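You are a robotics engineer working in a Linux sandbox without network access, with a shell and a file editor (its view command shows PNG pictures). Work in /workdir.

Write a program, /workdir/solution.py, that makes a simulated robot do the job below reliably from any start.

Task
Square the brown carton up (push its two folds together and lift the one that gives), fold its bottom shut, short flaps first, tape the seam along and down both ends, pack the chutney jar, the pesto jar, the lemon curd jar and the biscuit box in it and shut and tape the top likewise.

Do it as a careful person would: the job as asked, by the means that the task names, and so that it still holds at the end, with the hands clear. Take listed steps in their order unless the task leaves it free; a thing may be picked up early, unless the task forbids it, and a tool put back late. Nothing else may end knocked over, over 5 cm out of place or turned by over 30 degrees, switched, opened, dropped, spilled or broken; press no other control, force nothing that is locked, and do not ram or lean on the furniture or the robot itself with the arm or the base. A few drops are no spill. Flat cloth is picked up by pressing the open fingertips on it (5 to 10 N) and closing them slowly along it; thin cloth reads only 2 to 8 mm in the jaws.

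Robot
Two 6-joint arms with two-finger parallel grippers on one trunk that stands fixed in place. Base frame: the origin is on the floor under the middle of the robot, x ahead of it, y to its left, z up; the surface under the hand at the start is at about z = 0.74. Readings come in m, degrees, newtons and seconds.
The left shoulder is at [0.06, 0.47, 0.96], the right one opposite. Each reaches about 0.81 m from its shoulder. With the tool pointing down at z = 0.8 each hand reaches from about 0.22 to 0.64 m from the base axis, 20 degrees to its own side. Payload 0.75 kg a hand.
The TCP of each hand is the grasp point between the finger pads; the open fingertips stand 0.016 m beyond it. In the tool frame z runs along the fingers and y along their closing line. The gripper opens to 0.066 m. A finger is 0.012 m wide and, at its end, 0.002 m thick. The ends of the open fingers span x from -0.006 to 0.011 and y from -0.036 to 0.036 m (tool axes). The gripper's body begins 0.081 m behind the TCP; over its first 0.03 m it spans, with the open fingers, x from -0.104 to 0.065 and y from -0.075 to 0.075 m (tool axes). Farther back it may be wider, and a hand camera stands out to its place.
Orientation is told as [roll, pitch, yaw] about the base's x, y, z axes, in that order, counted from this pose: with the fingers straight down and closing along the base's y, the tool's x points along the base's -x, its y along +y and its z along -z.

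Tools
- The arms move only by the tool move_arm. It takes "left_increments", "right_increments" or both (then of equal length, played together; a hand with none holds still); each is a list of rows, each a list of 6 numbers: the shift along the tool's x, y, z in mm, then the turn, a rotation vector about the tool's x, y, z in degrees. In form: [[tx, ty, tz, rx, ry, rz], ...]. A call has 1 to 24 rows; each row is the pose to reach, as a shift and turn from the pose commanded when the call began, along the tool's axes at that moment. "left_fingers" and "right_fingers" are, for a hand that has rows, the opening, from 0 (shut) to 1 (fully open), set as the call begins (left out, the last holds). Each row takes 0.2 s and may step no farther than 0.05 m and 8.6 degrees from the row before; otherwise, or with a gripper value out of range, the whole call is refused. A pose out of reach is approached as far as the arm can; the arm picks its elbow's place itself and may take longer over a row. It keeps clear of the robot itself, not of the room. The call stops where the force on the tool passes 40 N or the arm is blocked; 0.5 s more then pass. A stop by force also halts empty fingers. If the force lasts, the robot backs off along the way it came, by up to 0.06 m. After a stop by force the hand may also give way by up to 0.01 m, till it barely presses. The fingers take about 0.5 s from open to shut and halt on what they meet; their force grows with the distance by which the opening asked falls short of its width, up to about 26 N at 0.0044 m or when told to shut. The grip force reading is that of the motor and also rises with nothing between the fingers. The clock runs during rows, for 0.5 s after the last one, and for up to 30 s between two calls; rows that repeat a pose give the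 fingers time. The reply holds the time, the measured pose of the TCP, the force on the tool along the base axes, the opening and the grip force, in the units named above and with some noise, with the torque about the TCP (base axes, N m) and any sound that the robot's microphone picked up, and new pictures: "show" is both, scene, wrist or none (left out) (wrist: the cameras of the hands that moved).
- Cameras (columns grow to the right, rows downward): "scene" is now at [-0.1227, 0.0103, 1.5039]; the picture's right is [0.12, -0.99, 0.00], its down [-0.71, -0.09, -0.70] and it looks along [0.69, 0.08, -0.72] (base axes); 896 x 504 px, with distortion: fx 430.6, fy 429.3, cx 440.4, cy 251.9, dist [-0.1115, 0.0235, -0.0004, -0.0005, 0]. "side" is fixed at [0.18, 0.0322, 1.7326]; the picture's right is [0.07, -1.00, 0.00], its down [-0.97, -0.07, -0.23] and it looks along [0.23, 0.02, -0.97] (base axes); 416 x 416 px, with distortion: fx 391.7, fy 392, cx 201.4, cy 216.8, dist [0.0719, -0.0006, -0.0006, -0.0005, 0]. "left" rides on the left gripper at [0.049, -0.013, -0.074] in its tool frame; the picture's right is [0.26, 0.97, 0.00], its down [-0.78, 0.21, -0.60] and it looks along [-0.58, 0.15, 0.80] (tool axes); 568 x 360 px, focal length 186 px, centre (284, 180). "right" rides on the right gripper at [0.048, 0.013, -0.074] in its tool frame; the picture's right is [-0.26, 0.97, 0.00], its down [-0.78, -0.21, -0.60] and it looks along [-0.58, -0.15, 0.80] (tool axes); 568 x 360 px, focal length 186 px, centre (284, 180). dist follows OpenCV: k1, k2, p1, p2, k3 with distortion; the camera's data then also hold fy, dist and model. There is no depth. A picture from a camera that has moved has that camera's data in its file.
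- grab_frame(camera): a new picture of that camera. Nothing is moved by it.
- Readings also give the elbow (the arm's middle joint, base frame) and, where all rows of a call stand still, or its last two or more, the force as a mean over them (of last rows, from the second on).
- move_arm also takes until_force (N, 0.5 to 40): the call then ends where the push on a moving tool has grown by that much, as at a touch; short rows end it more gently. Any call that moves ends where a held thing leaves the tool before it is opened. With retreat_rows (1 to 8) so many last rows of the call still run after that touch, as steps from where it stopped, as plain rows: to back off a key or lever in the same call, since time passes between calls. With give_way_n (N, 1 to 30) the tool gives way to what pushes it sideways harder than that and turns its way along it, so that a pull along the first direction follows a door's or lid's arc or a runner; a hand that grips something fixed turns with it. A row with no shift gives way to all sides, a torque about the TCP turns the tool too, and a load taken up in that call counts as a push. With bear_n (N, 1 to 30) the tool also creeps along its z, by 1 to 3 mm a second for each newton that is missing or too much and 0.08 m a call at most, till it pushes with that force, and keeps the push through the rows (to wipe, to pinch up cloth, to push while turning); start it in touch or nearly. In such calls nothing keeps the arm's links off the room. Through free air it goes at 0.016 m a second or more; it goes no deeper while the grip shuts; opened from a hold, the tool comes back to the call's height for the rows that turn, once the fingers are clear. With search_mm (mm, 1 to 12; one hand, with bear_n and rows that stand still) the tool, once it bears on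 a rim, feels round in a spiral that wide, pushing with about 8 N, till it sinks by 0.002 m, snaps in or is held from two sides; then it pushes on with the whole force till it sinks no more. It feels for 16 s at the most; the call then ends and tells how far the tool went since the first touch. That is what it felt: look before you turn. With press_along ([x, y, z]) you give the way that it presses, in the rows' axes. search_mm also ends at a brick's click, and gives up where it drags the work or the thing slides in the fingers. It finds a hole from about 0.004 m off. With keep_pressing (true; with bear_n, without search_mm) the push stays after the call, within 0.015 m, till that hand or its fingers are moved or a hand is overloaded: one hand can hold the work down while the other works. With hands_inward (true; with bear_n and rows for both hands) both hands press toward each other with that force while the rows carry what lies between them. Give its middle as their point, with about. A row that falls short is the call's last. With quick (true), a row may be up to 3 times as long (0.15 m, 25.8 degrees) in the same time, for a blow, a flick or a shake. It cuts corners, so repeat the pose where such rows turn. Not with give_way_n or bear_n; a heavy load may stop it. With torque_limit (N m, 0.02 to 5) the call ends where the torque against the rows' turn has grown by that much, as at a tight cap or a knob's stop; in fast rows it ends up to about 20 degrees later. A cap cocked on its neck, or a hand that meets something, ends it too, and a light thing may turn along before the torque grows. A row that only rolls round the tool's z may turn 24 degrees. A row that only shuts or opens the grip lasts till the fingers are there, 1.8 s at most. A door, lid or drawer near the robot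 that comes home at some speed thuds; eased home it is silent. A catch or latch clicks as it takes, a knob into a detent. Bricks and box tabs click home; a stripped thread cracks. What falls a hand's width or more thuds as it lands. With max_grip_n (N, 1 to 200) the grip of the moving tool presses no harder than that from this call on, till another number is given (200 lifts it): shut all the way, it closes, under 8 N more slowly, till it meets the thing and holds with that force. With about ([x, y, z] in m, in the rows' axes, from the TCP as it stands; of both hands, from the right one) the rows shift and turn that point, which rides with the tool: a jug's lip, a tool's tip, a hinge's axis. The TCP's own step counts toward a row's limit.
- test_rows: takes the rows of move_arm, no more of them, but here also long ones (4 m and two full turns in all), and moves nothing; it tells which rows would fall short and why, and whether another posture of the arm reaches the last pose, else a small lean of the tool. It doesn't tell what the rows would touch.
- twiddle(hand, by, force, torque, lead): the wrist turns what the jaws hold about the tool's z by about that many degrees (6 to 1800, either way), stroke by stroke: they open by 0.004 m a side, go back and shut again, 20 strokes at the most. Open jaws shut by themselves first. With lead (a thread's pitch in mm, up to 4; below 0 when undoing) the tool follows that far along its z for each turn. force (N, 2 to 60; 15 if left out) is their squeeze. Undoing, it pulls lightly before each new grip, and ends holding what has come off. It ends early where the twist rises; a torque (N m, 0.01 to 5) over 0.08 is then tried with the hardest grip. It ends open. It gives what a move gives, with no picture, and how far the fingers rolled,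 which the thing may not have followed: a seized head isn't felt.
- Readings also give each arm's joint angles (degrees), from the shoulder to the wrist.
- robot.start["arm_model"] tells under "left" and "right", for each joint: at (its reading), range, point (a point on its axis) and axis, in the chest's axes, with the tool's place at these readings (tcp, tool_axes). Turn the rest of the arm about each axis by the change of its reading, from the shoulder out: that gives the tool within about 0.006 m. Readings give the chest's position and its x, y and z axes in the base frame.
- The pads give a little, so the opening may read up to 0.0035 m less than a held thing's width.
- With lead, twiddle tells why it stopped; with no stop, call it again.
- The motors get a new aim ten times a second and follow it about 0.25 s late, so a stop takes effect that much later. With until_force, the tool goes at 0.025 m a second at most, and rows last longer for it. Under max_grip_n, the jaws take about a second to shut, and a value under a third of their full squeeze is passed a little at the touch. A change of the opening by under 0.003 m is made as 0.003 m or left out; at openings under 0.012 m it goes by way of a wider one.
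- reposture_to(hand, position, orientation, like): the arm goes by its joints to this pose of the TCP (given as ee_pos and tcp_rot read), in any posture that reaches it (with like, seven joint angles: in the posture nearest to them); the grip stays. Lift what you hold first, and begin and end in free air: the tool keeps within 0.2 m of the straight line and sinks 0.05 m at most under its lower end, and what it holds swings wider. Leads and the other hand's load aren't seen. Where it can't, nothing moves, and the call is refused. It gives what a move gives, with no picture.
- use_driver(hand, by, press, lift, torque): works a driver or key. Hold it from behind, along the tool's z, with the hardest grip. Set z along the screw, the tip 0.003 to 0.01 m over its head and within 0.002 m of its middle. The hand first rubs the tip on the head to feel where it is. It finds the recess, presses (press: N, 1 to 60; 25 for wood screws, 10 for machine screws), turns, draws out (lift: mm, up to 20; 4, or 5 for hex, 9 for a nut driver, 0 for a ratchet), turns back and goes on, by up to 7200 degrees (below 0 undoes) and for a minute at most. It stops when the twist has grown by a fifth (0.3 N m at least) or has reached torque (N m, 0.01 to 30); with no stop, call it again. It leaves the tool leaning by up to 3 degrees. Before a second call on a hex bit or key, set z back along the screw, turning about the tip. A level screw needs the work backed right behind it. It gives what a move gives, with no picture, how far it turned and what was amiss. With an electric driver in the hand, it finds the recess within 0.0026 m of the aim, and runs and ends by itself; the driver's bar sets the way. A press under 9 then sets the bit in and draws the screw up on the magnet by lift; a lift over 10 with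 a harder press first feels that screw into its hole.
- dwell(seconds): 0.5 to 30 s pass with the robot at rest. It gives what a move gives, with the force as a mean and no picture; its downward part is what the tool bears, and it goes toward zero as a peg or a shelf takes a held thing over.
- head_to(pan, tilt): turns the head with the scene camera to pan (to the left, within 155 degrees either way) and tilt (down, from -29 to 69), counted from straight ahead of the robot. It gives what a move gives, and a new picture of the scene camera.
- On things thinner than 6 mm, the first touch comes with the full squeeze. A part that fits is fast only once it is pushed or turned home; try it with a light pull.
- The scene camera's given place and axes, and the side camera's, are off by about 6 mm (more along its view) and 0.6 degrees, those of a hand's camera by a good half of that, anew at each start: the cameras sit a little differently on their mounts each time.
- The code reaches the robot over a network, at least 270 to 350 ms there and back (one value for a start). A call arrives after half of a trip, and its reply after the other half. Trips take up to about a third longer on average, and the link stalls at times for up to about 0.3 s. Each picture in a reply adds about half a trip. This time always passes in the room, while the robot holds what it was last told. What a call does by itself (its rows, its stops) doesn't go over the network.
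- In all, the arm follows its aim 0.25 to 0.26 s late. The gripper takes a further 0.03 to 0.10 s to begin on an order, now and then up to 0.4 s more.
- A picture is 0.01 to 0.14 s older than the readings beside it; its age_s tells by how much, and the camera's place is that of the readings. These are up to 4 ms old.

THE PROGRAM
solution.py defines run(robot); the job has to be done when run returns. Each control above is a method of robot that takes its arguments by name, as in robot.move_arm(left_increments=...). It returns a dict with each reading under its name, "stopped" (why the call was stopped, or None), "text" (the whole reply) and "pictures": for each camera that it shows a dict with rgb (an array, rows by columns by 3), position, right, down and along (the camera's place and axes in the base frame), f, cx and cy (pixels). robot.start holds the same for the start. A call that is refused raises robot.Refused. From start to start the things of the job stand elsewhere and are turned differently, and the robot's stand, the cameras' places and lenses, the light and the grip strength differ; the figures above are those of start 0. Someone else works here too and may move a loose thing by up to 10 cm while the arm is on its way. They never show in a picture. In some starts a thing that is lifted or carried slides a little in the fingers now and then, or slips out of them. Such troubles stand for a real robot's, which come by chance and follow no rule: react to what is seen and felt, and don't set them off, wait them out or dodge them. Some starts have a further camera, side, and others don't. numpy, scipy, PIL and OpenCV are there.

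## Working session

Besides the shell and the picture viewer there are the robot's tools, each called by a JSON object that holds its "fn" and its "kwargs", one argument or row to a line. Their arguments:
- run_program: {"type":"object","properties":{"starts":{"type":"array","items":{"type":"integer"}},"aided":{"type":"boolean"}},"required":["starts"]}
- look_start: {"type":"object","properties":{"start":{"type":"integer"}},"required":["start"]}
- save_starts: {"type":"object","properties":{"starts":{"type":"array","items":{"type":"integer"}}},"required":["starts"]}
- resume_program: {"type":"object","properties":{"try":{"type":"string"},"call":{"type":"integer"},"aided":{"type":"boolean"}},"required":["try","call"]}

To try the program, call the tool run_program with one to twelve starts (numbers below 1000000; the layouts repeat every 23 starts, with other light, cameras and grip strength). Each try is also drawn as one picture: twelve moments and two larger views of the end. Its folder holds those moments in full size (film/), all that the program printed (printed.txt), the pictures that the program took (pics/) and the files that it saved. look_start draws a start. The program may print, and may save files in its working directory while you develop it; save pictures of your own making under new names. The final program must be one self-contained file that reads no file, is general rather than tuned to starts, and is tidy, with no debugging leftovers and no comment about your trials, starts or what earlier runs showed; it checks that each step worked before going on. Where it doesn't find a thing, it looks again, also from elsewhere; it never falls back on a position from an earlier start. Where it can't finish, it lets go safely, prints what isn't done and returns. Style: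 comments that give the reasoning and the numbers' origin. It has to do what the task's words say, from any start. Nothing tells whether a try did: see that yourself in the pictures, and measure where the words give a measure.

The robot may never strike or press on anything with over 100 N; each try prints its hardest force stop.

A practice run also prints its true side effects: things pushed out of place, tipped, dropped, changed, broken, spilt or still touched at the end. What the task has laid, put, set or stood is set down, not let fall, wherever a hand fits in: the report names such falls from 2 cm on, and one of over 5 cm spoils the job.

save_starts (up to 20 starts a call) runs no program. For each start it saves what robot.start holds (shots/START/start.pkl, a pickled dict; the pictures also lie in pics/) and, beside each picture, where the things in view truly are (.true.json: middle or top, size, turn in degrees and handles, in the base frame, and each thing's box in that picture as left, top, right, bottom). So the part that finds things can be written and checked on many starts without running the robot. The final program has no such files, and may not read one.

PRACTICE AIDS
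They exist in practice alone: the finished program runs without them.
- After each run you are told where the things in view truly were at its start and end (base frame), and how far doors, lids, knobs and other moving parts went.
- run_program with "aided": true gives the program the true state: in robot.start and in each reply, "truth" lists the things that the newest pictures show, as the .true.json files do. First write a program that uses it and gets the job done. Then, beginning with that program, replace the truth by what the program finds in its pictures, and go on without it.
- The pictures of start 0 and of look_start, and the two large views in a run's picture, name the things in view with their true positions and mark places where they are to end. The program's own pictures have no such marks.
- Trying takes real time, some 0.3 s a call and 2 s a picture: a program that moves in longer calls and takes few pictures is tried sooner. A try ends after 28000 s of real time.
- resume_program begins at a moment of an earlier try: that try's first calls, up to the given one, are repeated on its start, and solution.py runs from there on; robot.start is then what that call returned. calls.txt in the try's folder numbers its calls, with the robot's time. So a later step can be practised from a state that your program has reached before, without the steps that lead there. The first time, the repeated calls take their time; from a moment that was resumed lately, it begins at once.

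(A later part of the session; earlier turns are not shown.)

```bash
cd /workdir && cat src/a_core.py
```

```text
import warnings

import cv2
import numpy as np
from scipy import ndimage, optimize
from scipy.spatial.transform import Rotation

warnings.filterwarnings("ignore", message="Gimbal lock")


class Failed(Exception):
    """A step did not work and cannot be repeated to any purpose."""


# ----------------------------------------------------------------------------
# Geometry.  A pose is a pair (position, rotation matrix) in the base frame.
# ----------------------------------------------------------------------------
X, Y, Z = np.eye(3)
FINGERS_DOWN = np.diag([-1.0, 1.0, -1.0])


def vec(*parts):
    return np.array(parts, float)


def unit(v):
    return np.asarray(v, float) / np.linalg.norm(v)


def flat(v):
    return np.asarray(v, float) * (1, 1, 0)


def heading(degrees):
    return vec(np.cos(np.radians(degrees)), np.sin(np.radians(degrees)), 0)


def bearing(v):
    return float(np.degrees(np.arctan2(v[1], v[0])))


def wrap(degrees, period=360):
    return (degrees + period / 2) % period - period / 2


def turn(axis, degrees):
    return Rotation.from_rotvec(unit(axis) * np.radians(degrees)).as_matrix()


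def rotvec(matrix):
    return np.degrees(Rotation.from_matrix(matrix).as_rotvec())


def tool_axes(along, back):
    """Tool frame whose fingers point `along` and whose x (the camera's side) is nearest to `back`."""
    z = unit(along)
    x = unit(back - (back @ z) * z)
    return np.column_stack([x, np.cross(z, x), z])


def leaning(toward, tilt):
    """Fingers `tilt` degrees up from straight down toward a level direction, camera below."""
    s, c = np.sin(np.radians(tilt)), np.cos(np.radians(tilt))
    return tool_axes(toward * s - Z * c, -toward * c - Z * s)


TIP = 0.016  # the fingertips stand this far beyond the TCP


def tips_at(point, axes):
    return point - axes[:, 2] * TIP, axes


# ----------------------------------------------------------------------------
# The arms.  Link lengths and joint ranges are those of robot.start["arm_model"].
# ----------------------------------------------------------------------------
UPPER_ARM = vec(0.05955, 0, 0.3)
FOREARM, HAND = 0.3, 0.1998
RANGES = np.array([[-175, 175], [-104, 70], [2, 178], [-175, 175], [-105, 126], [-175, 175]], float)
STIFFNESS = vec(84, 265, 240, 64, 120, 20)  # N m / rad, from the force readings while pressing


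class Arm:
    """Kinematics of one arm, and the command that brings its soft joints to a wanted pose."""

    def __init__(self, name):
        self.name = name
        self.sign = 1 if name == "right" else -1
        self.shoulder = vec(0.06, -0.47 * self.sign, 0.96)
        self.nose = Z * TIP  # the point that pushes, in the tool's frame

    def read(self, reply):
        name = self.name
        axes = Rotation.from_euler("xyz", reply[name + "_tcp_rot"], degrees=True).as_matrix()
        self.pose = vec(*reply[name + "_ee_pos"]), axes @ FINGERS_DOWN
        self.joints = np.delete(vec(*reply[name + "_joint angles"]), 2)
        self.force = vec(*reply[name + "_wrist_force"])
        self.gap = reply[name + "_finger_gap"]

    def take_stock(self):
        """After a stop the robot's command is the measured pose."""
        self.goal = self.sent = self.pose
        self.goal_joints = self.joints
        self.lean = np.zeros(6)
        self.trim = np.zeros(6)
        self.push = np.zeros(3)

    def chain(self, q):
        """Elbow, wrist and tool pose at these joint angles."""
        axes = turn(Z, self.sign * q[0]) @ turn(Y, q[1])
        elbow = self.shoulder + axes @ UPPER_ARM
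        axes = axes @ turn(Y, q[2] - 90)
        wrist = elbow + axes[:, 0] * FOREARM
        axes = axes @ turn(X, self.sign * q[3]) @ turn(Y, q[4]) @ turn(X, self.sign * q[5])
        return elbow, wrist, (wrist + axes[:, 0] * HAND, axes[:, ::-1] * (-1, 1, 1))

    def postures(self, pose):
        """The two elbow-up solutions (wrist plain, wrist flipped), or none when out of reach."""
        position, axes = pose
        wrist = position - axes[:, 2] * HAND - self.shoulder
        upper, span, out = np.linalg.norm(UPPER_ARM), np.linalg.norm(wrist), np.hypot(*wrist[:2])
        cosine = (upper ** 2 + span ** 2 - FOREARM ** 2) / (2 * upper * span)
        if abs(cosine) > 1:
            return []
        rise = np.arctan2(wrist[2], out) + np.arccos(cosine)
        slope = np.degrees(np.arctan2(wrist[2] - upper * np.sin(rise), out - upper * np.cos(rise)))
        shoulder = 90 - np.degrees(rise + np.arctan2(UPPER_ARM[0], UPPER_ARM[2]))
        forearm = turn(Z, bearing(wrist)) @ turn(Y, -slope)
        a, b, c = Rotation.from_matrix(forearm.T @ (axes * (-1, 1, 1))[:, ::-1]).as_euler("XYX", degrees=True)
        arm = self.sign * bearing(wrist), shoulder, 90 - slope - shoulder
        return [vec(*arm, self.sign * a, b, self.sign * c),
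                vec(*arm, wrap(self.sign * a + 180), -b, wrap(self.sign * c + 180))]

    def nearest(self, pose, q):
        """The posture that a continuous motion from q takes; rolls may run past their ranges."""
        found = [q + wrap(p - q) for p in self.postures(pose)]
        return min(found, key=lambda p: np.abs(p - q).sum()) if found else None

    def aim(self, pose, fade=True):
        """Make `pose` the goal and return the command for it: goal plus sag plus friction lag."""
        q = self.nearest(pose, self.goal_joints)
        if q is None or room(q) < 0:
            raise Failed(f"the {self.name} arm cannot reach {np.round(pose[0], 3)}")
        self.lean = np.clip(self.lean + (q - self.goal_joints) / 0.2, -1, 1)
        if fade:  # a correction only holds near the place where it was measured
            self.trim = self.trim * np.exp(-np.linalg.norm(pose[0] - self.goal[0]) / 0.15)
        self.goal, self.goal_joints = pose, q
        # Fitted to the joint readings in free air: gravity pulls shoulder and elbow down, and a moving
        # joint trails by its friction, which in the shoulder grows with the hand's lever (degrees).
        lever = np.linalg.norm(flat(pose[0] - pose[1][:, 2] * HAND * 0.6 - self.shoulder))
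        sag = vec(0, 2.75 * lever - 0.25, 0.5, 0, 0, 0)
        friction = vec(0.15, 1.8 * lever - 0.05, 0.53, 0.2, 0.22, 0.22)
        give = self.give(q, self.push) if self.push.any() else 0
        return self.chain(np.clip(q - sag + self.lean * friction + self.trim + give, *RANGES.T))[2]

    def give(self, q, force):
        """By how many degrees the joints must be sent past q to press with this force."""
        tips = [pose[0] + pose[1] @ self.nose for *_, pose in map(self.chain, [q, *(q + np.eye(6) * 0.1)])]
        return np.degrees((tips[1:] - tips[0]) @ force / np.radians(0.1) / STIFFNESS)

    @property
    def lag(self):
        """How far the tool has stayed behind its goal: about 2 mm in free air, more against a thing."""
        return self.goal[0] - self.pose[0]

    @property
    def tips(self):
        return self.pose[0] + self.pose[1][:, 2] * TIP

    def shifted(self, by):
        return self.goal[0] + by, self.goal[1]


def room(q):
    """Degrees left to the nearest joint limit."""
    return float(np.minimum(q - RANGES[:, 0], RANGES[:, 1] - q).min())


def between(start, end, count):
    swing = Rotation.from_matrix(start[1].T @ end[1]).as_rotvec()
    return [(start[0] + (end[0] - start[0]) * t, start[1] @ Rotation.from_rotvec(swing * t).as_matrix())
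            for t in np.arange(1, count + 1) / count]


def increment(base, pose):
    return [*map(float, base[1].T @ (pose[0] - base[0]) * 1000), *map(float, rotvec(base[1].T @ pose[1]))]


class Body:
    """Both arms, moved by poses in the base frame."""

    def __init__(self, robot):
        self.robot = robot
        self.left, self.right = self.arms = Arm("left"), Arm("right")
        for arm in self.arms:
            arm.read(robot.start)
            arm.take_stock()

    def call(self, name, **arguments):
        reply = getattr(self.robot, name)(**arguments)
        if "left_ee_pos" in reply:
            for arm in self.arms:
                arm.read(reply)
        return reply

    def reposture(self, arm, q):
        """Go to these joint angles by the robot's own planner, which also makes the command known."""
        arm.goal_joints, arm.lean, arm.trim = q, np.zeros(6), np.zeros(6)
        position, axes = arm.sent = arm.aim(arm.chain(q)[2])
        self.call("reposture_to", hand=arm.name, position=position.tolist(), like=np.insert(q, 2, 0).tolist(),
                  orientation=Rotation.from_matrix(axes @ FINGERS_DOWN).as_euler("xyz", degrees=True).tolist())

    def move(self, paths, step=0.03, swing=6.0, fingers=None, push=None, rest=0, **options):
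        """Play {arm: pose or list of poses} together.  Returns why the robot stopped, or None.

        step (m) and swing (degrees) limit a row of 0.2 s; rest adds rows that stand still;
        push is {arm: force} that the fingertips are to exert from the first of the poses on.
        """
        fingers, push = fingers or {}, push or {}
        paths = {arm: [path] if isinstance(path, tuple) else list(path) for arm, path in paths.items()}
        for arm in (*fingers, *push):
            paths.setdefault(arm, [arm.goal])
        rows = {arm: [] for arm in paths}
        for i in range(max(map(len, paths.values()))):
            ends = {arm: path[min(i, len(path) - 1)] for arm, path in paths.items()}
            gains = {arm: push.get(arm, arm.push) - arm.push for arm in paths}
            count = int(np.ceil(max(max(np.linalg.norm(end[0] - arm.goal[0]) / step, np.linalg.norm(gains[arm]) / 4,
                                        np.linalg.norm(rotvec(arm.goal[1].T @ end[1])) / swing, 1)
                                    for arm, end in ends.items()) - 1e-6))
            for arm, end in ends.items():
                for pose in between(arm.goal, end, count):
                    arm.push = arm.push + gains[arm] / count
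                    rows[arm].append(arm.aim(pose))
        return self.send({arm: poses + poses[-1:] * rest for arm, poses in rows.items()}, fingers, **options)

    def send(self, commands, fingers=None, **options):
        """Send {arm: commanded poses}, with rows added where a step is over the robot's limit."""
        rows = {arm: [arm.sent] for arm in commands}
        for poses in zip(*commands.values()):
            steps = [increment(rows[arm][-1], pose) for arm, pose in zip(rows, poses)]
            count = 1 + int(max(max(np.linalg.norm(step[:3]) / 49, np.linalg.norm(step[3:]) / 8.4) for step in steps))
            for arm, pose in zip(rows, poses):
                rows[arm] += between(rows[arm][-1], pose, count)
        for first in range(1, len(next(iter(rows.values()))), 24):
            arguments = dict(options)
            for arm, poses in rows.items():
                batch = poses[first:first + 24]
                arguments[arm.name + "_increments"] = [increment(arm.sent, pose) for pose in batch]
                arm.sent = batch[-1]
                if fingers and arm in fingers and first == 1:
                    arguments[arm.name + "_fingers"] = float(fingers[arm])
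            reply = self.call("move_arm", **arguments)
            stopped = reply["stopped"] or ("out of reach" if "out of reach" in reply["text"] else None)
            if stopped:
                for arm in rows:
                    arm.take_stock()
                return stopped
        return None

    def settle(self, *arms):
        """In free air: take out what the readings show to be left of the error."""
        rows = {}
        for arm in arms:
            error = arm.goal_joints - arm.nearest(arm.pose, arm.goal_joints)
            error[3:] *= abs(arm.goal_joints[4]) > 12  # a straight wrist's rolls are ill-defined
            lean = np.clip(arm.lean + error / 0.2, -1, 1)
            arm.lean, arm.trim = lean, np.clip(arm.trim + 0.8 * error, -2.5, 2.5)
            rows[arm] = [arm.aim(arm.goal)]
        return self.send(rows)

    def place(self, paths, **options):
        """Move through free air and settle."""
        return self.move(paths, **options) or self.settle(*paths)

    def grip(self, fingers, **options):
        return self.move({}, fingers=fingers, rest=3, **options)

    def travel(self, targets, **options):
        """Go by the joints to {arm: joint angles}; the caller sees to it that the way is free."""
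        count = max(np.max(np.abs(q - arm.goal_joints) / (3.5, 3, 4, 5, 4, 6)) for arm, q in targets.items())
        shares = np.linspace(0, 1, int(count) + 2)[1:]
        return self.move({arm: [arm.chain(arm.goal_joints + (q - arm.goal_joints) * t)[2] for t in shares]
                          for arm, q in targets.items()}, step=0.045, swing=7.5, **options)

    def feel(self, ways, reach, lag=0.004, step=0.004):
        """Advance {arm: direction} in steps till each arm trails by `lag`, so touches something.

        The force readings carry up to 15 N of friction, while the pose readings are steady.
        Returns the arms that touched within `reach`.
        """
        ways, touched = dict(ways), []
        for _ in range(int(np.ceil(reach / step))):
            stopped = self.move({arm: arm.shifted(way * step) for arm, way in ways.items()})
            for arm in [arm for arm, way in ways.items() if stopped or arm.lag @ way > lag]:
                touched.append(arm)
                del ways[arm]
            if not ways:
                break
        return touched
```

```bash
cd /workdir && cat src/b_vision.py
```

```text
# ----------------------------------------------------------------------------
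# The carton: a parallelogram of four walls with a flap at either end of each.
# ----------------------------------------------------------------------------
TABLE = 0.74
LENGTH, WIDTH, HEIGHT, FLAP, BOARD = 0.2, 0.15, 0.101, 0.074, 0.0035
NEAR, FAR, RIGHT, LEFT = range(4)  # the sides of the standing carton, as the robot sees them
SLOT = 0.003  # a flap is this much shorter than its wall at either end


class Carton:
    """`axes` are the long walls' direction, the one across them and the tube's axis.

    `corner` is the angle between the walls, 90 being square.  `upper` and `lower` hold the flaps'
    angles, by side: 0 in line with the wall, 90 shut.
    """

    def __init__(self, centre, axes, corner=90.0, upper=0.0, lower=0.0):
        self.centre, self.axes, self.corner = centre, axes, corner
        self.upper, self.lower = np.ones(4) * upper, np.ones(4) * lower
        self.along, self.side, self.up = axes.T

    def changed(self, by):
        """by: shift (m), turn (degrees), corner, upper flaps, lower flaps."""
        return Carton(self.centre + by[:3], spin(by[3:6]) @ self.axes, self.corner + by[6],
                      self.upper + by[7:11], self.lower + by[11:])

    def wall(self, side):
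        """Middle of the board, outward direction and half the length of a wall."""
        short = self.axes @ heading(self.corner)
        offset, outward, half = ((self.along * LENGTH / 2, np.cross(short, self.up), WIDTH / 2) if side < RIGHT
                                 else (short * WIDTH / 2, self.side, LENGTH / 2))
        sign = -1 if side % 2 else 1
        return self.centre + (offset + outward * BOARD / 2) * sign, outward * sign, half

    def crease(self, side, end=1):
        """Middle of a flap's crease and the direction out of the box.  Short flaps fold one board lower."""
        middle, outward, _ = self.wall(side)
        return middle + self.up * end * (HEIGHT / 2 - BOARD * (side < RIGHT)), outward

    def boards(self):
        """Middles, axes (length, height, thickness) and half sizes of the twelve boards."""
        middles, axes, halves = [], [], []
        for side in range(4):
            middle, outward, half = self.wall(side)
            length = np.cross(self.up, outward)
            middles.append(middle)
            axes.append([length, self.up, outward])
            halves.append([half, HEIGHT / 2 - BOARD * (side < RIGHT), BOARD / 2])
            for end, angle in ((1, self.upper[side]), (-1, self.lower[side])):
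                s, c = np.sin(np.radians(angle)), np.cos(np.radians(angle))
                flap = self.up * end * c - outward * s
                middles.append(middle + self.up * end * halves[side * 3][1] + flap * (FLAP / 2 + 0.001))
                axes.append([length, flap, outward * c + self.up * end * s])
                halves.append([half - SLOT, FLAP / 2, BOARD / 2])
        return np.array(middles), np.array(axes), np.array(halves)


def spin(degrees):
    return Rotation.from_rotvec(np.radians(degrees)).as_matrix()


def board_points(boards, which, local):
    middles, axes, halves = boards
    return middles[which] + np.einsum("nij,ni->nj", axes[which], local * halves[which])


def first_hit(boards, eye, rays):
    """In lengths of each ray, where it first meets a board; infinite if nowhere."""
    middles, axes, halves = boards
    start = np.einsum("bij,bj->bi", axes, eye - middles)
    slope = np.einsum("bij,nj->nbi", axes, rays) + 1e-12
    ends = (-halves - start) / slope, (halves - start) / slope
    enter, leave = np.minimum(*ends).max(2), np.maximum(*ends).min(2)
    return np.where((enter < leave) & (enter > 0), enter, np.inf).min(1)


# ----------------------------------------------------------------------------
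# Pictures.
# ----------------------------------------------------------------------------
class View:
    """One picture, with its camera's pose: `axes` has the picture's right, down and along as columns."""

    def __init__(self, picture):
        self.rgb = cv2.GaussianBlur(np.asarray(picture["rgb"], np.float32), (0, 0), 0.7)
        self.focus = vec(picture["f"], picture.get("fy", picture["f"]))
        self.middle = vec(picture["cx"], picture["cy"]) - 0.5
        self.lens = vec(*picture.get("dist", [0] * 5))
        axes = np.column_stack([picture["right"], picture["down"], picture["along"]])
        self.told = self.pose = vec(*picture["position"]), Rotation.from_matrix(axes).as_matrix()

    def project(self, points, pose=None):
        eye, axes = pose or self.pose
        local = (np.atleast_2d(points) - eye) @ axes
        x, y = np.clip(local[:, :2] / np.maximum(local[:, 2:], 1e-3), -2, 2).T
        k1, k2, p1, p2, k3 = self.lens
        r = x * x + y * y
        radial = 1 + r * (k1 + r * (k2 + r * k3))
        return np.column_stack([x * radial + 2 * p1 * x * y + p2 * (r + 2 * x * x),
                                y * radial + 2 * p2 * x * y + p1 * (r + 2 * y * y)]) * self.focus + self.middle

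    def rays(self, pixels):
        plain = (np.reshape(pixels, (-1, 1, 2)) - self.middle) / self.focus
        plain = cv2.undistortPoints(plain, np.eye(3), self.lens).reshape(-1, 2)
        return np.column_stack([plain, np.ones(len(plain))]) @ self.pose[1].T

    def at_height(self, pixels, z):
        eye, rays = self.pose[0], self.rays(pixels)
        return eye + rays * (z - eye[2]) / rays[:, 2:]

    def sample(self, image, pixels):
        """Values of `image` at an array of pixels; not a number outside the picture."""
        maps = np.asarray(pixels, np.float32)
        return cv2.remap(image, maps[..., 0], maps[..., 1], cv2.INTER_LINEAR, borderValue=(np.nan,) * 3)

    def outline(self, boards):
        """Points of the boards' edges that lie against the background, and the outward way in the picture."""
        middles, axes, halves = boards
        which, local, tangent, outward = [], [], [], []
        for board in range(len(middles)):
            for run, across in ((0, 1), (1, 0)):
                count = int(halves[board, run] / 0.003)
                for sign in (1, -1):
                    points = np.zeros((count, 3))
                    points[:, run], points[:, across] = (np.arange(count) + 0.5) / count * 2 - 1, sign
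                    which += [board] * count
                    local.append(points)
                    tangent += [axes[board, run]] * count
                    outward += [axes[board, across] * sign] * count
        which, local, tangent, outward = np.array(which), np.vstack(local), np.array(tangent), np.array(outward)
        eye = self.pose[0]
        away = np.cross(tangent, board_points(boards, which, local) - eye)
        away *= (np.sign((away * outward).sum(1)) / np.linalg.norm(away, axis=1))[:, None]
        local[:, 2] = np.sign((away * axes[which, 2]).sum(1))  # of a board's two faces, the one that shows outermost
        points = board_points(boards, which, local)
        pixels = self.project(points)
        run = self.project(points + tangent * 0.001) - pixels
        normals = run[:, ::-1] * (1, -1) / (np.linalg.norm(run, axis=1, keepdims=True) + 1e-9)
        normals *= np.sign(((self.project(points + away * 0.001) - pixels) * normals).sum(1))[:, None]
        depth = (points - eye) @ self.pose[1][:, 2]
        keep = (depth > 0.03) & (pixels > 3).all(1) & (pixels < np.array(self.rgb.shape[1::-1]) - 4).all(1)
        for beyond in (0.5, 2.5, 5):
            rays = points + away * (depth * beyond / self.focus[0])[:, None] - eye
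            keep[keep] = np.isinf(first_hit(boards, eye, rays[keep]))
        return which[keep], local[keep], pixels[keep], normals[keep]

    def edges(self, pixels, normals, reach):
        """How far along its normal each point is from a step from brown to paler; and how clear that is.

        The step is sought in the blue channel, in which card and table differ most.  It needs brown on
        its inner side, which leaves out the black robot.
        """
        steps = np.arange(-reach - 6, reach + 7)
        lines = pixels[:, None] + normals[:, None] * steps[:, None]
        aside = normals[:, None, ::-1] * (1, -1)
        red, _, blue = np.moveaxis(sum(self.sample(self.rgb, lines + aside * k) for k in (-1, 0, 1)) / 3, 2, 0)
        tint = np.log((red + 6) / (blue + 6))

        def shifted(values, by):
            return values[:, 6 + by:values.shape[1] - 6 + by]

        rise = shifted(blue, 1) - shifted(blue, -1)
        brown = np.fmax.reduce([shifted(tint, k) for k in (-2, -3, -4, -6)])
        paler = np.clip((brown - shifted(tint, 3) - 0.12) / 0.15, 0, 1) * (brown > 0.38)
        clear = np.nan_to_num(np.clip(rise / (shifted(blue, 2) + 10) / 0.25, 0, 1) * paler)
        rise = np.nan_to_num(rise)
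        peak = (rise >= np.roll(rise, 1, 1)) & (rise > np.roll(rise, -1, 1))
        peak[:, [0, -1]] = False
        best = np.argmax(clear * peak * np.exp(-(steps[6:-6] / reach) ** 2), 1)
        rows = np.arange(len(best))
        before, here, after = (rise[rows, np.clip(best + k, 0, 2 * reach)] for k in (-1, 0, 1))
        fine = np.clip((before - after) / (2 * (before - 2 * here + after) - 1e-6), -0.5, 0.5)
        return best - reach + fine, (clear * peak)[rows, best]
```

```bash
cd /workdir && cat src/c_square.py src/d_flaps.py && cat dev/hooks.py dev/gun0.py mk.sh
```

```text
# ----------------------------------------------------------------------------
# Squaring the carton.  Flat, it has a frame: `origin` under the middle of the front wall, `across`
# from its left fold to its right one, and `up` toward the top flaps.
# ----------------------------------------------------------------------------
TABLE = 0.74
LENGTH, WIDTH, HEIGHT, FLAP, BOARD = 0.2, 0.15, 0.101, 0.074, 0.0035
SQUARING_PLACE = vec(0.39, -0.10, TABLE), heading(-70)  # clear of the tray, both folds in easy reach


def drag_flat(body, origin, across):
    """Slide the flat carton to the squaring place under both hands: one hand alone would spin it."""
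    def pads(origin, across, height):
        return {body.left: tips_at(origin - across * 0.07 + Z * height, leaning(across, 12)),
                body.right: tips_at(origin + across * 0.2 + Z * height, leaning(-across, 12))}

    body.place(pads(origin, across, 0.035), fingers={body.left: 1, body.right: 1})
    body.move(pads(origin, across, 0.008), step=0.008)
    body.move(pads(*SQUARING_PLACE, 0.008), step=0.012)
    body.move({arm: [(arm.pose[0] + Z * 0.005, arm.goal[1]), (arm.pose[0] + Z * 0.055, arm.goal[1])]
               for arm in body.arms})


def corner_at(point, toward, tilt):
    """The shut, leaning hand with the upper corner of its 12 mm wide fingertips at `point`."""
    axes = leaning(toward, tilt)
    return tips_at(point + axes[:, 0] * 0.006, axes)


def square_up(body, origin, across, raised):
    """Push the two folds together and lift the right one till the tube pops open, then bend it square.

    The push only buckles the carton where it acts on the creases themselves, 3.5 and 9 mm above the
    table.  A fingertip that stands on the table meets them with its upper corner when it leans by 15
    and by 42 degrees; `raised` lifts the right one further.  Tells whether the fold followed.
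    """
    left, right = body.arms
    up = np.cross(Z, across)
    folds = origin - across * LENGTH / 2, origin + across * (LENGTH / 2 + WIDTH)

    def outside(gap, height):
        return {left: corner_at(folds[0] - across * gap + Z * (height + 0.003), across, 15),
                right: corner_at(folds[1] + across * gap + Z * (height + 0.008), -across, 42)}

    body.move(outside(0.025, 0.06), fingers={left: 0, right: 0})
    body.place(outside(0.016, 0.016))
    body.feel({left: -Z, right: -Z}, 0.03, lag=0.003, step=0.003)
    body.move({left: (flat(left.goal[0]) + Z * (left.pose[0][2] - 0.004), left.goal[1]),
               right: (flat(right.goal[0]) + Z * (right.pose[0][2] + raised), right.goal[1])})
    if not body.feel({right: -across}, 0.09, lag=0.014, step=0.007):
        return False
    right.goal = right.pose[0], right.goal[1]
    crease = right.tips - right.goal[1][:, 0] * 0.006 - turn(-up, 2) @ across * WIDTH

    def fold(angle, shift=0.0):
        """The fingertip's corner stays in the notch of the fold, which turns half as fast as the wall."""
        return corner_at(crease + shift + turn(-up, angle) @ across * WIDTH, -across,
                         np.interp(angle, (20, 50, 90), (42, 25, 3)))

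    def squeeze(angle, force):
        return {right: -unit(across * LENGTH + turn(-up, angle) @ across * WIDTH) * force}

    # At 44 degrees the fold of a carton that is still flat lies 23 mm outside the arc.
    for angle, force in ((2, 6), (6, 12), (10, 18), (14, 21), (21, 12), (32, 7), (44, 6)):
        body.move({right: fold(angle)}, push=squeeze(angle, force), step=0.01, rest=1)
        body.st('%d %d'%(angle,force),[right]); body.ang()
        if abs(right.lag @ across) > 0.012:
            return False

    # The creases spring back by 50 degrees, so the tube is opened to 80 to stay open at 30.  The rising
    # left wall would meet the left hand's camera: that hand leans away, a little sideways to keep its
    # wrist bent, and the tube is handed to the right meanwhile so that it does not lean over the tray.
    stop = left.tips + Z * 0.003
    for angle, aside, ahead, lean in ((46, 0.01, 0, 15), (50, 0.04, 0, 22), (62, 0.06, 0, 33), (78, 0.07, 0, 40),
                                      (62, 0.06, 0.01, 33), (48, 0.04, 0.02, 22), (32, 0.02, 0.02, 15)):
        shift = across * aside + up * ahead
        axes = tool_axes(across * np.tan(np.radians(lean)) - up * (lean - 15) / 90 - Z, -across)
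        body.move({right: fold(angle, shift), left: tips_at(stop + shift, axes)},
                  push=squeeze(angle, 6), step=0.012, swing=4)
        body.st(angle); body.ang()
    body.move({right: right.goal}, push={right: np.zeros(3)})
    body.move({right: [right.shifted(across * 0.02), right.shifted(across * 0.02 + Z * 0.1)],
               left: [left.shifted(Z * 0.03 - across * 0.02), tips_at(stop + Z * 0.25 - across * 0.04, leaning(across, 10))]})
    return True


PARKED = vec(40, -9, 96, 0, 93, 5)  # either arm's joints with the hand high on its own side
WORK_PLACE = vec(0.35, -0.07, TABLE), heading(155)  # both hands reach all four flaps, and the gun the seam
RIM = TABLE + FLAP + HEIGHT  # height of the upper creases while the tube stands on its lower flaps




def pinch(crease, outward, angle, back, radius=0.05):
    """The hand that holds a flap by its free edge, `angle` degrees inward from upright."""
    flap = turn(np.cross(outward, Z), angle) @ Z
    return crease + flap * radius, tool_axes(-flap, back)


def long_flaps(body, centre, along, corner, spreads=(0, 0)):
    """Both hands' poses on the long flaps of a tube whose corner angle is `corner`, 90 being square.

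    They hold toward opposite corners, so that bringing them together squares the tube.
    """
    side = np.cross(Z, along)
    half = turn(Z, corner) @ along * WIDTH / 2
    return {body.left: pinch(centre - half - along * 0.04, -side, -spreads[0], along),
            body.right: pinch(centre + half + along * 0.02, side, -spreads[1], along)}


def stand_tube(body, crease, across, corner):
    """Take the lying tube by its upper bottom flap, stand it bottom up and bend it square."""
    left, right = body.arms
    up = np.cross(Z, across)
    grasp = crease + across * 0.02 - up * 0.05

    def dipping(tilt):
        return tool_axes(turn(across, -tilt) @ up, across)

    # There is no room behind the flap for a straight way in: the lower finger swings under its edge.
    body.move({right: (grasp - up * 0.03 + Z * 0.11, dipping(75))}, fingers={right: 0.65})
    body.place({right: (grasp - up * 0.035 + Z * 0.03, dipping(50))}, step=0.02, swing=4)
    body.move({right: [(grasp - up * 0.02 + Z * 0.004, dipping(40)), (grasp, dipping(24))]}, step=0.012, swing=4)
    body.settle(right)
    body.grip({right: 0})
    body.st('grip'); body.ang()

    # Turning about the level long edge keeps the tube's weight from shearing it.
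    hung = long_flaps(body, vec(0.31, -0.12, RIM + 0.02), heading(-112), corner)
    body.move({right: [(grasp + Z * 0.07 + up * 0.01, dipping(32)), (grasp + Z * 0.15 + up * 0.02, dipping(55)),
                       (grasp + Z * 0.18 + up * 0.02, dipping(90)), hung[right]]}, step=0.015, swing=4)
    body.settle(right)
    body.ang('hung')


def bend_square(body, crease, along):
    """The left hand takes the other long flap, at `crease`, and both bend the hanging tube square."""
    left, right = body.arms
    point, axes = pinch(crease - along * 0.04, np.cross(along, Z), 0, along)
    body.travel({left: left.nearest((point + Z * 0.06 + Y * 0.02, axes), left.goal_joints)}, fingers={left: 0.65})
    body.place({left: (point + Z * 0.045, axes)})
    body.move({left: (point, axes)}, step=0.015)
    body.grip({left: 0})
    body.st('both'); body.ang()
    # The creases spring back by about 47 degrees: bent to their limit of 135 they leave the tube square.
    # A crease is stiff till it has once been bent by 20 degrees.  The left flap is loosened here, for a
    # push to fold it later; the right one stays stiff, for the short flaps to square the tube against.
    for x, y, yaw, corner, spreads in (
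            (0.32, -0.10, -135, 60, (5, 5)), (0.33, -0.07, -155, 90, (20, 5)), (0.33, -0.06, -170, 115, (40, 5)),
            (0.33, -0.06, -175, 148, (52, 5)), (0.33, -0.06, -175, 122, (30, 5)), (0.32, -0.05, -172, 104, (-8, 6))):
        body.move(long_flaps(body, vec(x, y, RIM + 0.02), heading(yaw), corner, spreads), step=0.01, swing=4)
        body.st(corner); body.ang()
    body.grip({left: 0.7})
    body.move({left: left.shifted(Z * 0.05 + Y * 0.03)})
    body.travel({left: PARKED})
    body.move({right: long_flaps(body, vec(0.345, -0.06, RIM + 0.014), heading(148), 102)[right]}, step=0.01, swing=4)
    body.feel({right: -Z}, 0.02, lag=0.002, step=0.003)
    body.grip({right: 0.7})
    body.move({right: right.shifted(Z * 0.055)})
    body.ang('free')


# ----------------------------------------------------------------------------
# Folding the flaps.  A flap is given by the middle of its crease and the direction out of the box.
# ----------------------------------------------------------------------------
OPENING = 0.066


def on_flap(crease, outward, angle, radius):
    """A point of a flap that stands `angle` degrees inward from upright."""
    return crease + turn(np.cross(outward, Z), angle) @ Z * radius


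def nip(crease, outward, side, angle, tilt, radius=0.034):
    """The hand that pinches a flap, its tips `radius` from the point `crease`.

    It leans by `tilt` in the flap's plane toward `side`, where its camera is.
    """
    flap = turn(np.cross(outward, Z), angle) @ Z
    s, c = np.sin(np.radians(tilt)), np.cos(np.radians(tilt))
    return tips_at(crease + flap * radius, tool_axes(-flap * c - side * s, side * c - flap * s))


def bend_flap(body, arm, hold, angles):
    """Bend a flap in a pinch, `hold(angle)` being the hand's pose: a push would shove the light carton."""
    point, axes = hold(angles[0])
    body.move({arm: (point - axes[:, 2] * 0.055, axes)}, fingers={arm: 0.8})
    body.place({arm: (point, axes)}, step=0.015)
    body.grip({arm: 0})
    body.st('pinched',[arm]); body.ang()
    for start, end in zip(angles, angles[1:]):
        body.move({arm: [hold(angle) for angle in np.linspace(start, end, 5)[1:]]}, step=0.01, swing=4)
        body.st('bent',[arm]); body.ang()
    body.grip({arm: 0.7})
    body.move({arm: arm.shifted(-arm.goal[1][:, 2] * 0.055)})
    body.ang('left')


def prod(crease, outward, angle, lean, back, radius=0.056):
    """The shut hand with its tips on a flap, leaning away from the box."""
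    return tips_at(on_flap(crease, outward, angle, radius) + turn(np.cross(outward, Z), angle) @ outward * 0.004,
                   tool_axes(turn(np.cross(outward, Z), -lean) @ -Z, back))

# ======================= development hooks =======================
import builtins,pickle,os,glob,time as _time
np.set_printoptions(precision=4, suppress=True, linewidth=200)
_log=open('log.txt','a') if os.path.exists('.link') else None
def log(*a):
    builtins.print(*a,file=_log,flush=True) if _log else builtins.print(*a)
A=vec
_Body=Body
class Body(_Body):
    def __init__(s,robot,resume=None):
        _Body.__init__(s,robot); s.n=0; s.T={}; s.hist={}; s.note(robot.start); s.extra={}
        if resume:
            run,n=resume; H=pickle.load(open(glob.glob('/workdir/runs/%s*/hist.pkl'%run)[0],'rb'))
            s.n=n; s.hist={k:v for k,v in H.items() if k<=n}; st=pickle.loads(H[n])
            for a in s.arms:
                if n and 'left_ee_pos' in robot.start: a.__dict__.update({k:v for k,v in st[a.name].items() if k not in('pose','joints','force','gap')})
                else: a.__dict__.update(st[a.name])
            s.T=st['T']; s.extra=st['extra']
        else:
            for a in s.arms: s.reposture(a,a.joints)
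    def note(s,r):
        for t in r.get('truth') or []: s.T[t['name']]=dict(t,at=s.n)
        if r.get('stopped'): log('STOPPED',s.n,r['stopped'][:110])
        ex=[l for l in r['text'].split('\n') if l and not l.startswith(('left_','right_','chest','head pan','time_s','taken','left joints allow','right joints allow','stops so far','stopped in'))]
        if ex: log('  [%d]'%s.n,' | '.join(ex))
    def call(s,name,**k):
        r=_Body.call(s,name,**k); s.n+=1; s.note(r)
        if r.get('stopped') and not getattr(s,'soft',0): s.ang('stop'); raise SystemExit
        for a in s.arms:
            if a.name+'_increments' in k and abs(a.joints[4])<18: log('   !! %s q5=%.0f at %d'%(a.name,a.joints[4],s.n))
        if 0:
            with open('stiff.pkl','ab') as f: pickle.dump([(a.name,a.nearest(a.sent,a.goal_joints),a.joints,a.force,r[a.name+'_moment']) for a in s.arms],f)
        return r
    def mark(s,tag=None):
        s.hist[s.n]=pickle.dumps(dict(left=s.left.__dict__,right=s.right.__dict__,T=s.T,extra=s.extra)); pickle.dump(s.hist,open('hist.pkl','wb'))
        if tag: log('== MARK',tag,s.n)
    def grab(s,*cams):
        for c in cams: r=s.call('grab_frame',camera=c)
        return r['pictures'][cams[-1]]
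    def st(s,tag='',arms=None):
        s.mark()
        log(tag,'#%d'%s.n,*['%s tip%s lag%s F%s g%.4f'%(a.name[0],a.tips.round(3),(a.lag*1000).round(0),a.force.round(0),a.gap) for a in arms or s.arms])
    def ang(s,tag='',cam='scene'):
        if cam: s.grab(cam)
        o=[]; s.mark()
        for n,t in sorted(s.T.items()):
            if 'now' in t and t['at']>=s.n-1 and (abs(t['now'])>2.5 or 'flap' not in n) and n[13:] not in('back wall','right wall'): o.append('%s=%.0f'%(''.join(w[0] for w in n.split()[2:]) if 'flap' not in n else n.split()[2][:2]+n.split()[3][0].upper(),t['now']))
        c=s.T.get('brown carton',{})
        log(tag,'#%d'%s.n,' '.join(o),'| c',c.get('centre'),c.get('yaw'),c.get('tilt'),'' if c.get('at',0)>=s.n-1 else 'old')
    def repo(s,arm,pose,flip=0):
        q=arm.postures(pose)[flip]; arm.goal_joints=q; arm.lean*=0; arm.trim*=0; p,R=arm.sent=arm.aim(pose)
        return s.call('reposture_to',hand=arm.name,position=list(map(float,p)),orientation=list(map(float,Rotation.from_matrix(R@FINGERS_DOWN).as_euler('xyz',degrees=True))),like=list(map(float,np.insert(q,2,0))))
def flat_frame(T):
    i=T['brown carton inside']; u=heading(i['yaw']); v=np.cross(Z,u)
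    o=A(*i['top'])+v*.0445; o[2]=.74
    return o,u,v
def dump(b,*names):
    for n,t in sorted(b.T.items()):
        if t['at']>=b.n-1 and any(k in n for k in names): log('    ',n,{k:v for k,v in t.items() if k not in('name','box','at','moves','shut_open')})
def cframe(b):
    c=b.T['brown carton']; u=heading(c['yaw']); return A(*c['centre'][:2],.74),u,np.cross(Z,u)
def hinge(b,name):
    t=b.T['brown carton '+name+' flap']; ax=unit(A(*t['axis'])); return A(*t['pivot']),ax,np.cross(ax,Z)
def flap(b,name):
    """crease middle, outward direction, angle of a flap from the truth, the tube standing."""
    t=b.T['brown carton '+name+' flap']; p=A(*t['pivot']); ax=unit(flat(A(*t['axis'])))
    return p,np.cross(Z,ax),t['now']
def park(b,arm):
    b.travel({arm:arm.nearest((A(.3,-arm.sign*.27,1.08),tool_axes(-Z,arm.goal[1][:,0])),arm.goal_joints)})
def frame(b,w='bottom'):
    N=flap(b,'right '+w)[0]; F=flap(b,'left '+w)[0]; a=np.cross(flap(b,'back '+w)[1],Z)
    return (N+F)/2,a,np.cross(Z,a)
al=np.radians(47)
eT=A(np.cos(al),0,np.sin(al)); nT=A(0,-1,0); G=np.column_stack([eT,nT,np.cross(eT,nT)])
ROLLER=G@A(.194,-.0325,.013)
def gunpose(P,T,phi):
    zg=np.cross(Z,T); e=-(T*np.cos(np.radians(phi))+Z*np.sin(np.radians(phi))); R=np.column_stack([e,np.cross(zg,e),zg])@G.T
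    return P-R@ROLLER,R
def gun(b,cam='side'):
    b.grab(cam); t=b.T.get('red tape gun'); R=b.right
    d=R.pose[1].T@(A(*t['centre'])-A(*t['handles'][0]))
    log('   gun',t['centre'],t['yaw'],t['tilt'],t['foot_top_z'],'ang %.1f'%np.degrees(np.arctan2(d[2],d[0])),'c in tool',(R.pose[1].T@(t['centre']-R.pose[0])).round(3),'old' if t['at']<b.n else '',{k:v for k,v in t.items() if k not in('name','centre','yaw','tilt','foot_top_z','handles','at','size','box')})
def gunat(b,cam='scene',tag=''):
    """true roller place (from the truth's centre and handle) against the reading's."""
    b.grab(cam); t=b.T.get('red tape gun'); R=b.right; p,Rm=R.pose
    c=A(*t['centre']); h=A(*t['handles'][0]); Gm=Rm@G
    # the handle point lies at (-93,-18,0) from the centre
    d0=Gm@unit(A(.093,.018,0)); d=unit(c-h); ax=np.cross(d0,d); Gt=turn(ax,np.degrees(np.arcsin(np.linalg.norm(ax))))@Gm
    r=c+Gt@A(.141,-.0505,0); r0=p+Rm@ROLLER
    log('   gun',tag,'#%d'%b.n,'roller',r.round(3),'minus read',((r-r0)*1000).round(0),'lag',((R.goal[0]+R.goal[1]@ROLLER-r0)*1000).round(0),'F',R.force.round(0),'yaw',t['yaw'],t['tilt'],'old' if t['at']<b.n else '',{k:v for k,v in t.items() if k not in('name','centre','yaw','tilt','foot_top_z','handles','at','size','box')},[n for n in b.T if 'tape' in n and 'gun' not in n])
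    b.mark(); return r-r0
#!/bin/bash
cd /workdir; cat src/*.py dev/hooks.py dev/gun0.py "$@" > solution.py; python3 -m py_compile solution.py
```

```bash
cd /workdir && cat dev/vis.py dev/an7.py dev/an8.py dev/s1.py dev/lay.py
```

```text
import glob,pickle,json,sys,time
for f in sorted(glob.glob('/workdir/src/*.py')): exec(open(f).read())
np.set_printoptions(precision=1,suppress=True,linewidth=200)
A=vec
def loadpic(f):
    c=json.load(open(f[:-4]+'.json')); c['rgb']=cv2.imread(f)[:,:,::-1].copy(); return c
def true_carton(T,top=False):
    """Carton from the truth; frame: X = u (front wall left->right), Z toward the bottom flaps (or the top ones)."""
    g=lambda n:T.get('brown carton '+n)
    c=T['brown carton']; new=c.get('at',0)
    fresh=lambda n:g(n) is not None and g(n).get('at',0)>=new-1
    w=[n for n in('left wall','back wall','right wall') if fresh(n)] or ['left wall']
    up=unit(A(*g(w[0])['axis'])); corner=g(w[0])['now']; corner=180-corner if w[0]=='back wall' else corner
    for n,sg in(('back bottom',1),('front top',1),('back top',-1),('front bottom',-1)):
        if fresh(n+' flap'): a=A(*g(n+' flap')['axis'])*sg; break
    else: a=heading(c['yaw'])
    a=unit(a-(a@up)*up); ax=np.column_stack([a,np.cross(up,a),up])
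    ang=lambda e:[(g(n+' '+e+' flap') or {}).get('now',0) for n in('right','left','back','front')]
    C=Carton(np.zeros(3),ax,corner,ang('bottom'),ang('top')); C.centre=A(*c['centre'])-C.wall(LEFT)[0]
    if top:
        C=Carton(C.centre,ax*(-1,1,-1),180-corner,C.lower[[1,0,2,3]],C.upper[[1,0,2,3]])
    return C
def draw(v,C,scale=2,crop=None,reach=6):
    im=cv2.resize(v.rgb.clip(0,255).astype(np.uint8),None,fx=scale,fy=scale,interpolation=cv2.INTER_CUBIC)
    w,l,px,n=v.outline(C.boards())
    if len(w):
        d,c=v.edges(px,n,reach)
        for p,nn,dd,cc in zip(px,n,d,c):
            q=tuple(((p+.5)*scale).astype(int).tolist()); cv2.circle(im,q,1,(0,0,255) if cc>.3 else (255,0,0),-1)
            if cc>.3 and abs(dd)>1: cv2.line(im,q,tuple(((p+nn*dd+.5)*scale).astype(int).tolist()),(0,255,0))
    if crop: im=im[crop[1]*scale:crop[3]*scale,crop[0]*scale:crop[2]*scale]
    return im
def sheet(ims,cols=3,f='/workdir/v/m.png'):
    h=max(i.shape[0] for i in ims); w=max(i.shape[1] for i in ims); W=np.zeros((h*((len(ims)+cols-1)//cols),w*cols,3),np.uint8)
    for k,i in enumerate(ims): W[k//cols*h:k//cols*h+i.shape[0],k%cols*w:k%cols*w+i.shape[1]]=i
    cv2.imwrite(f,W[:,:,::-1])
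def campose(v,C,sig=(.02,8),reaches=(36,30,20,12,8,5,4,3,3)):
    """free camera pose against a known carton; returns twist (m, deg) about the camera, information, rms"""
    B=C.boards(); x=np.zeros(6); P0=np.diag(1/np.repeat(sig,3)**2.); base=v.pose; h=np.repeat((1e-4,.02),3)
    pose=lambda x:(base[0]+x[:3],spin(x[3:])@base[1])
    for reach in reaches:
        v.pose=pose(x); w,l,px,n=v.outline(B); d,c=v.edges(px,n,reach); P=board_points(B,w,l)
        J=np.array([((v.project(P,pose(x+e))-px)*n).sum(1)/e.sum() for e in np.diag(h)]).T; dx=np.zeros(6)
        for s in (reach,reach/2,reach/4,reach/6):
            r=d-J@dx; W=c/(1+(r/s)**2)/max(s,.5)**2/4; H=J.T@(J*W[:,None]); dx=np.linalg.solve(H+P0,J.T@(W*d)-P0@x)
        x=x+dx
    v.pose=pose(x); k=c>.3
    return x,H,np.median(np.abs(r[k])),k.sum(),(np.abs(r[k])>1.5).mean()
exec(open('/workdir/dev/vis.py').read())
D,T,S=pickle.load(open('runs/098_start%s/cal.pkl'%sys.argv[1],'rb'))
for t in T.values(): t['at']=0
C=true_carton(T); print(C.centre*1000,C.axes*100,C.corner); ims=[]
for i,(cam,pic,st) in enumerate(D):
    v=View(pic); t=time.time(); x,H,rms,n,out=campose(v,C,(.02,8) if cam!='scene' else (.006,.6))
    print(i,cam,x[:3]*1000,x[3:],'rms %.2f n %d out %.2f'%(rms,n,out),'sd',np.sqrt(np.diag(np.linalg.inv(H+np.eye(6)*1e-3)))*np.repeat((1000,1),3),'%.2f'%(time.time()-t))
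    if i%6==1: ims.append(draw(v,C,1))
sheet(ims)
exec(open('/workdir/dev/vis.py').read())
import os
ARM={n:Arm(n) for n in('left','right')}
def measure(start):
    f='v/cal%s.pkl'%start
    if os.path.exists(f): return pickle.load(open(f,'rb'))
    D,T,S=pickle.load(open('runs/098_start%s/cal.pkl'%start,'rb'))
    for t in T.values(): t['at']=0
    C=true_carton(T); out=[]
    for cam,pic,st in D:
        if cam=='scene': continue
        v=View(pic); x,H,rms,n,o=campose(v,C)
        if o<.08 and n>60: out.append((cam,v.told,v.pose,H,st[cam]))
    pickle.dump((out,C.centre),open(f,'wb')); return out,C.centre
def frames(arm,q):
    """joint axes and points"""
    s=arm.sign; R1=turn(Z,s*q[0]); R2=R1@turn(Y,q[1]); e=arm.shoulder+R2@UPPER_ARM; R3=R2@turn(Y,q[2]-90); w=e+R3[:,0]*FOREARM
    R4=R3@turn(X,s*q[3]); R5=R4@turn(Y,q[4])
    return np.array([Z*s,R1[:,1],R2[:,1],R3[:,0]*s,R4[:,1],R5[:,0]*s]),np.array([arm.shoulder,arm.shoulder,e,w,w,w])
def torques(arm,q):
    ax,pt=frames(arm,q); e,w,(p,Rm)=arm.chain(q)
    ms=[(1,.8,(arm.shoulder+e)/2+(e-arm.shoulder)*.15),(2,.65,e+(w-e)*.55),(4,.8,w+Rm[:,2]*.085),(5,.15,p+Rm@A(-.065,0,-.1))]
    return np.array([sum(ax[j]@np.cross(c-pt[j],-Z*9.81*m) for k,m,c in ms if k>=j) for j in range(6)])
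def jac(arm,q,eye):
    ax,pt=frames(arm,q); return np.vstack([np.cross(ax,eye-pt).T*np.radians(1),ax.T])
def rows(start):
    out,cc=measure(start)
    for cam,told,pose,H,(q,tp,F,gap,gq) in out:
        arm=ARM[cam]; y=np.r_[pose[0]-told[0],rotvec(pose[1]@told[1].T)]; J=jac(arm,q,told[0]); Rm=tp[1]
        Mo=np.zeros((6,6)); Mo[:3,:3]=Rm; Mo[3:,3:]=Rm
        Cc=np.zeros((6,3)); Cc[0,0]=Cc[1,1]=1; Cc[:3,2]=np.cross(Z,told[0]-cc)*np.radians(1); Cc[5,2]=1
        cov=np.linalg.inv(H*4+np.diag(1/np.repeat((.05,10),3)**2))+np.diag(np.repeat((.0003,.05),3)**2)
        yield cam,q,y,J,Mo,Cc,np.linalg.cholesky(np.linalg.inv(cov)).T,torques(arm,q),tp,told
def fit(start,extra,show=True,pri=5):
    Rr=list(rows(start)); ne=len(extra(Rr[0][7],Rr[0][1]).T); n=12+ne; Am=[]; b=[]; raw=[]
    for cam,q,y,J,Mo,Cc,W,tau,tp,told in Rr:
        M=np.zeros((6,2*n+3)); o=n*(cam=='right'); M[:,o:o+6]=J; M[:,o+6:o+12]=Mo; M[:,o+12:o+n]=J@extra(tau,q); M[:,-3:]=Cc
        Am.append(W@M); b.append(W@y); raw.append((M,y,tp[0]-told[0]))
    sig=np.r_[np.tile(np.r_[[4]*6,[.004]*3,[.4]*3,[pri]*ne],2),.001,.001,.4]
    x=np.linalg.lstsq(np.vstack(Am+[np.diag(1/sig)]),np.r_[np.concatenate(b),np.zeros(len(sig))],rcond=None)[0]
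    chi=np.array([np.sum((M@x-y)**2)/6 for M,y in zip(Am,b)]); E=np.array([y-M@x for M,y,_ in raw])
    print(start,'chi2 %.2f'%chi.mean(),'median |res| mm,deg',(np.median(np.abs(E),0)*np.repeat((1000,1),3)).round(2))
    if show:
        for o in(0,n): print('    dq',x[o:o+6].round(2),'mount',x[o+6:o+9]*1000,x[o+9:o+12].round(2),'extra',x[o+12:o+n].round(2))
    return x
if __name__=='__main__':
  np.set_printoptions(precision=2)
  print(torques(ARM['left'],A(50,30,70,30,60,20)))
  for name,ex in (('none',lambda t,q:np.zeros((6,0))),('flex',lambda t,q:np.diag(t)[:,1:]),('lash',lambda t,q:np.diag(np.tanh(t/.03))[:,3:]),('gain',lambda t,q:np.diag(q-A(50,30,70,0,60,0))/57.3)):
    print(name)
    for s in(0,5,14): fit(s,ex)
def views(arm,c,n,seed):
    rg=np.random.default_rng(seed); out=[]
    cam=A(.048,.013*arm.sign,-.074); look=A(-.58,-.15*arm.sign,.8); down=A(-.78,-.21*arm.sign,-.6); right=np.cross(down,look)
    while len(out)<n:
        q=A(rg.uniform(-5,95),rg.uniform(-15,55),rg.uniform(35,115),rg.uniform(-75,85),rg.uniform(28,112),rg.uniform(-150,100))
        e,w,(p,Rm)=arm.chain(q)
        pts=[p+Rm@A(*t) for t in((0,.036,.016),(0,-.036,.016),(0,.075,-.085),(0,-.075,-.085),(-.104,0,-.085),(-.104,0,-.125),(.065,0,-.08))]
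        if min(t[2] for t in pts)<.875 or w[2]<.92 or not .24<p[0]<.56 or p[1]*arm.sign>.02 or p[2]>1.05 or np.linalg.norm(flat(w-arm.shoulder))<.2 or max(t[0] for t in pts+[w])>.62: continue
        d=Rm.T@(c-p)-cam; z=d@look
        if not(.17<np.linalg.norm(d)<.38) or z<0 or abs(d@right/z)>.7 or not -.7<d@down/z<-.1: continue
        out.append(q)
    out2=[out.pop()]
    while out: out2.append(out.pop(int(np.argmin([np.abs(q-out2[-1]).sum() for q in out]))))
    return out2
def run(robot):
    b=Body(robot); L,R=b.arms; b.soft=1
    o,u,v=flat_frame(b.T); c=o+u*.075; D=[]
    b.reposture(R,PARKED); b.reposture(L,PARKED)
    def shot(cam):
        r=b.call('grab_frame',camera=cam); D.append((cam,r['pictures'][cam],{h.name:(h.joints,h.pose,h.force,h.gap,h.goal_joints) for h in b.arms}))
    r=b.call('head_to',pan=-5,tilt=52); shot('scene')
    for h in b.arms:
        for i,q in enumerate(views(h,c,22,h.sign+5)):
            try: b.reposture(h,q)
            except robot.Refused as e: log('refused',str(e)[:80]); continue
            b.call('dwell',seconds=.5); shot(h.name)
            if i%4==0:
                for sg in (1,-1):
                    b.travel({h:q+sg*A(2,2,2,5,5,8)}); b.travel({h:q}); shot(h.name)
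        b.reposture(h,PARKED)
    for pan,tilt in ((15,45),(-25,60),(-5,52)): b.call('head_to',pan=pan,tilt=tilt); shot('scene')
    pickle.dump((D,b.T,{k:v for k,v in robot.start.items() if k!='pictures'}),open('cal.pkl','wb'))
import json,glob,numpy as np,cv2
def truth(s):
    T={}
    for f in sorted(glob.glob(f'/workdir/shots/{s}/pics/*.true.json')):
        d=json.load(open(f))
        for t in (d if isinstance(d,list) else d.get('things',d)): T[t['name']]=t
    return T
if __name__=='__main__':
  S=330; W=np.full((4*S*3//4+20,6*S*4//5*1+100,3),255,np.uint8)
  tiles=[]
  for s in range(23):
    T=truth(s); im=np.full((200,330,3),255,np.uint8)
    px=lambda p:(int(165-p[1]*280),int(230-p[0]*280))
    for x in np.arange(.2,.81,.1): cv2.line(im,px((x,-.6)),px((x,.6)),(230,230,230))
    for y in np.arange(-.5,.51,.1): cv2.line(im,px((.1,y)),px((.8,y)),(230,230,230) if abs(y)>.01 else (150,150,150))
    def rect(c,a,b,yaw,col):
        u=np.array([np.cos(np.radians(yaw)),np.sin(np.radians(yaw))]); v=np.array([-u[1],u[0]])
        cv2.polylines(im,[np.array([px(np.array(c[:2])+u*i*a/2+v*j*b/2) for i,j in((1,1),(1,-1),(-1,-1),(-1,1))])],1,col)
    i=T['brown carton inside']; yaw=i['yaw']; u=np.array([np.cos(np.radians(yaw)),np.sin(np.radians(yaw))]); c={'centre':list((np.array(i['top'][:2])+.0445*np.array([-u[1],u[0]])).round(3))}
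    rect(np.array(c['centre'][:2])+u*.075,.35,.249,yaw,(30,90,160))
    for n,t in T.items():
        if 'carton' in n or 'size' not in t: continue
        rect(t['centre'],*t['size'][:2],t['yaw'],(0,0,255) if 'gun' in n else (0,140,0))
    cv2.putText(im,str(s),(3,15),0,.5,(0,0,0)); tiles.append(im)
    pass
  tiles.append(tiles[0]*0+255)
  cv2.imwrite('/workdir/v/a.png',np.vstack([np.hstack(tiles[i*5:i*5+5]+[tiles[-1]]*(5-len(tiles[i*5:i*5+5]))) for i in range(5)]))
```

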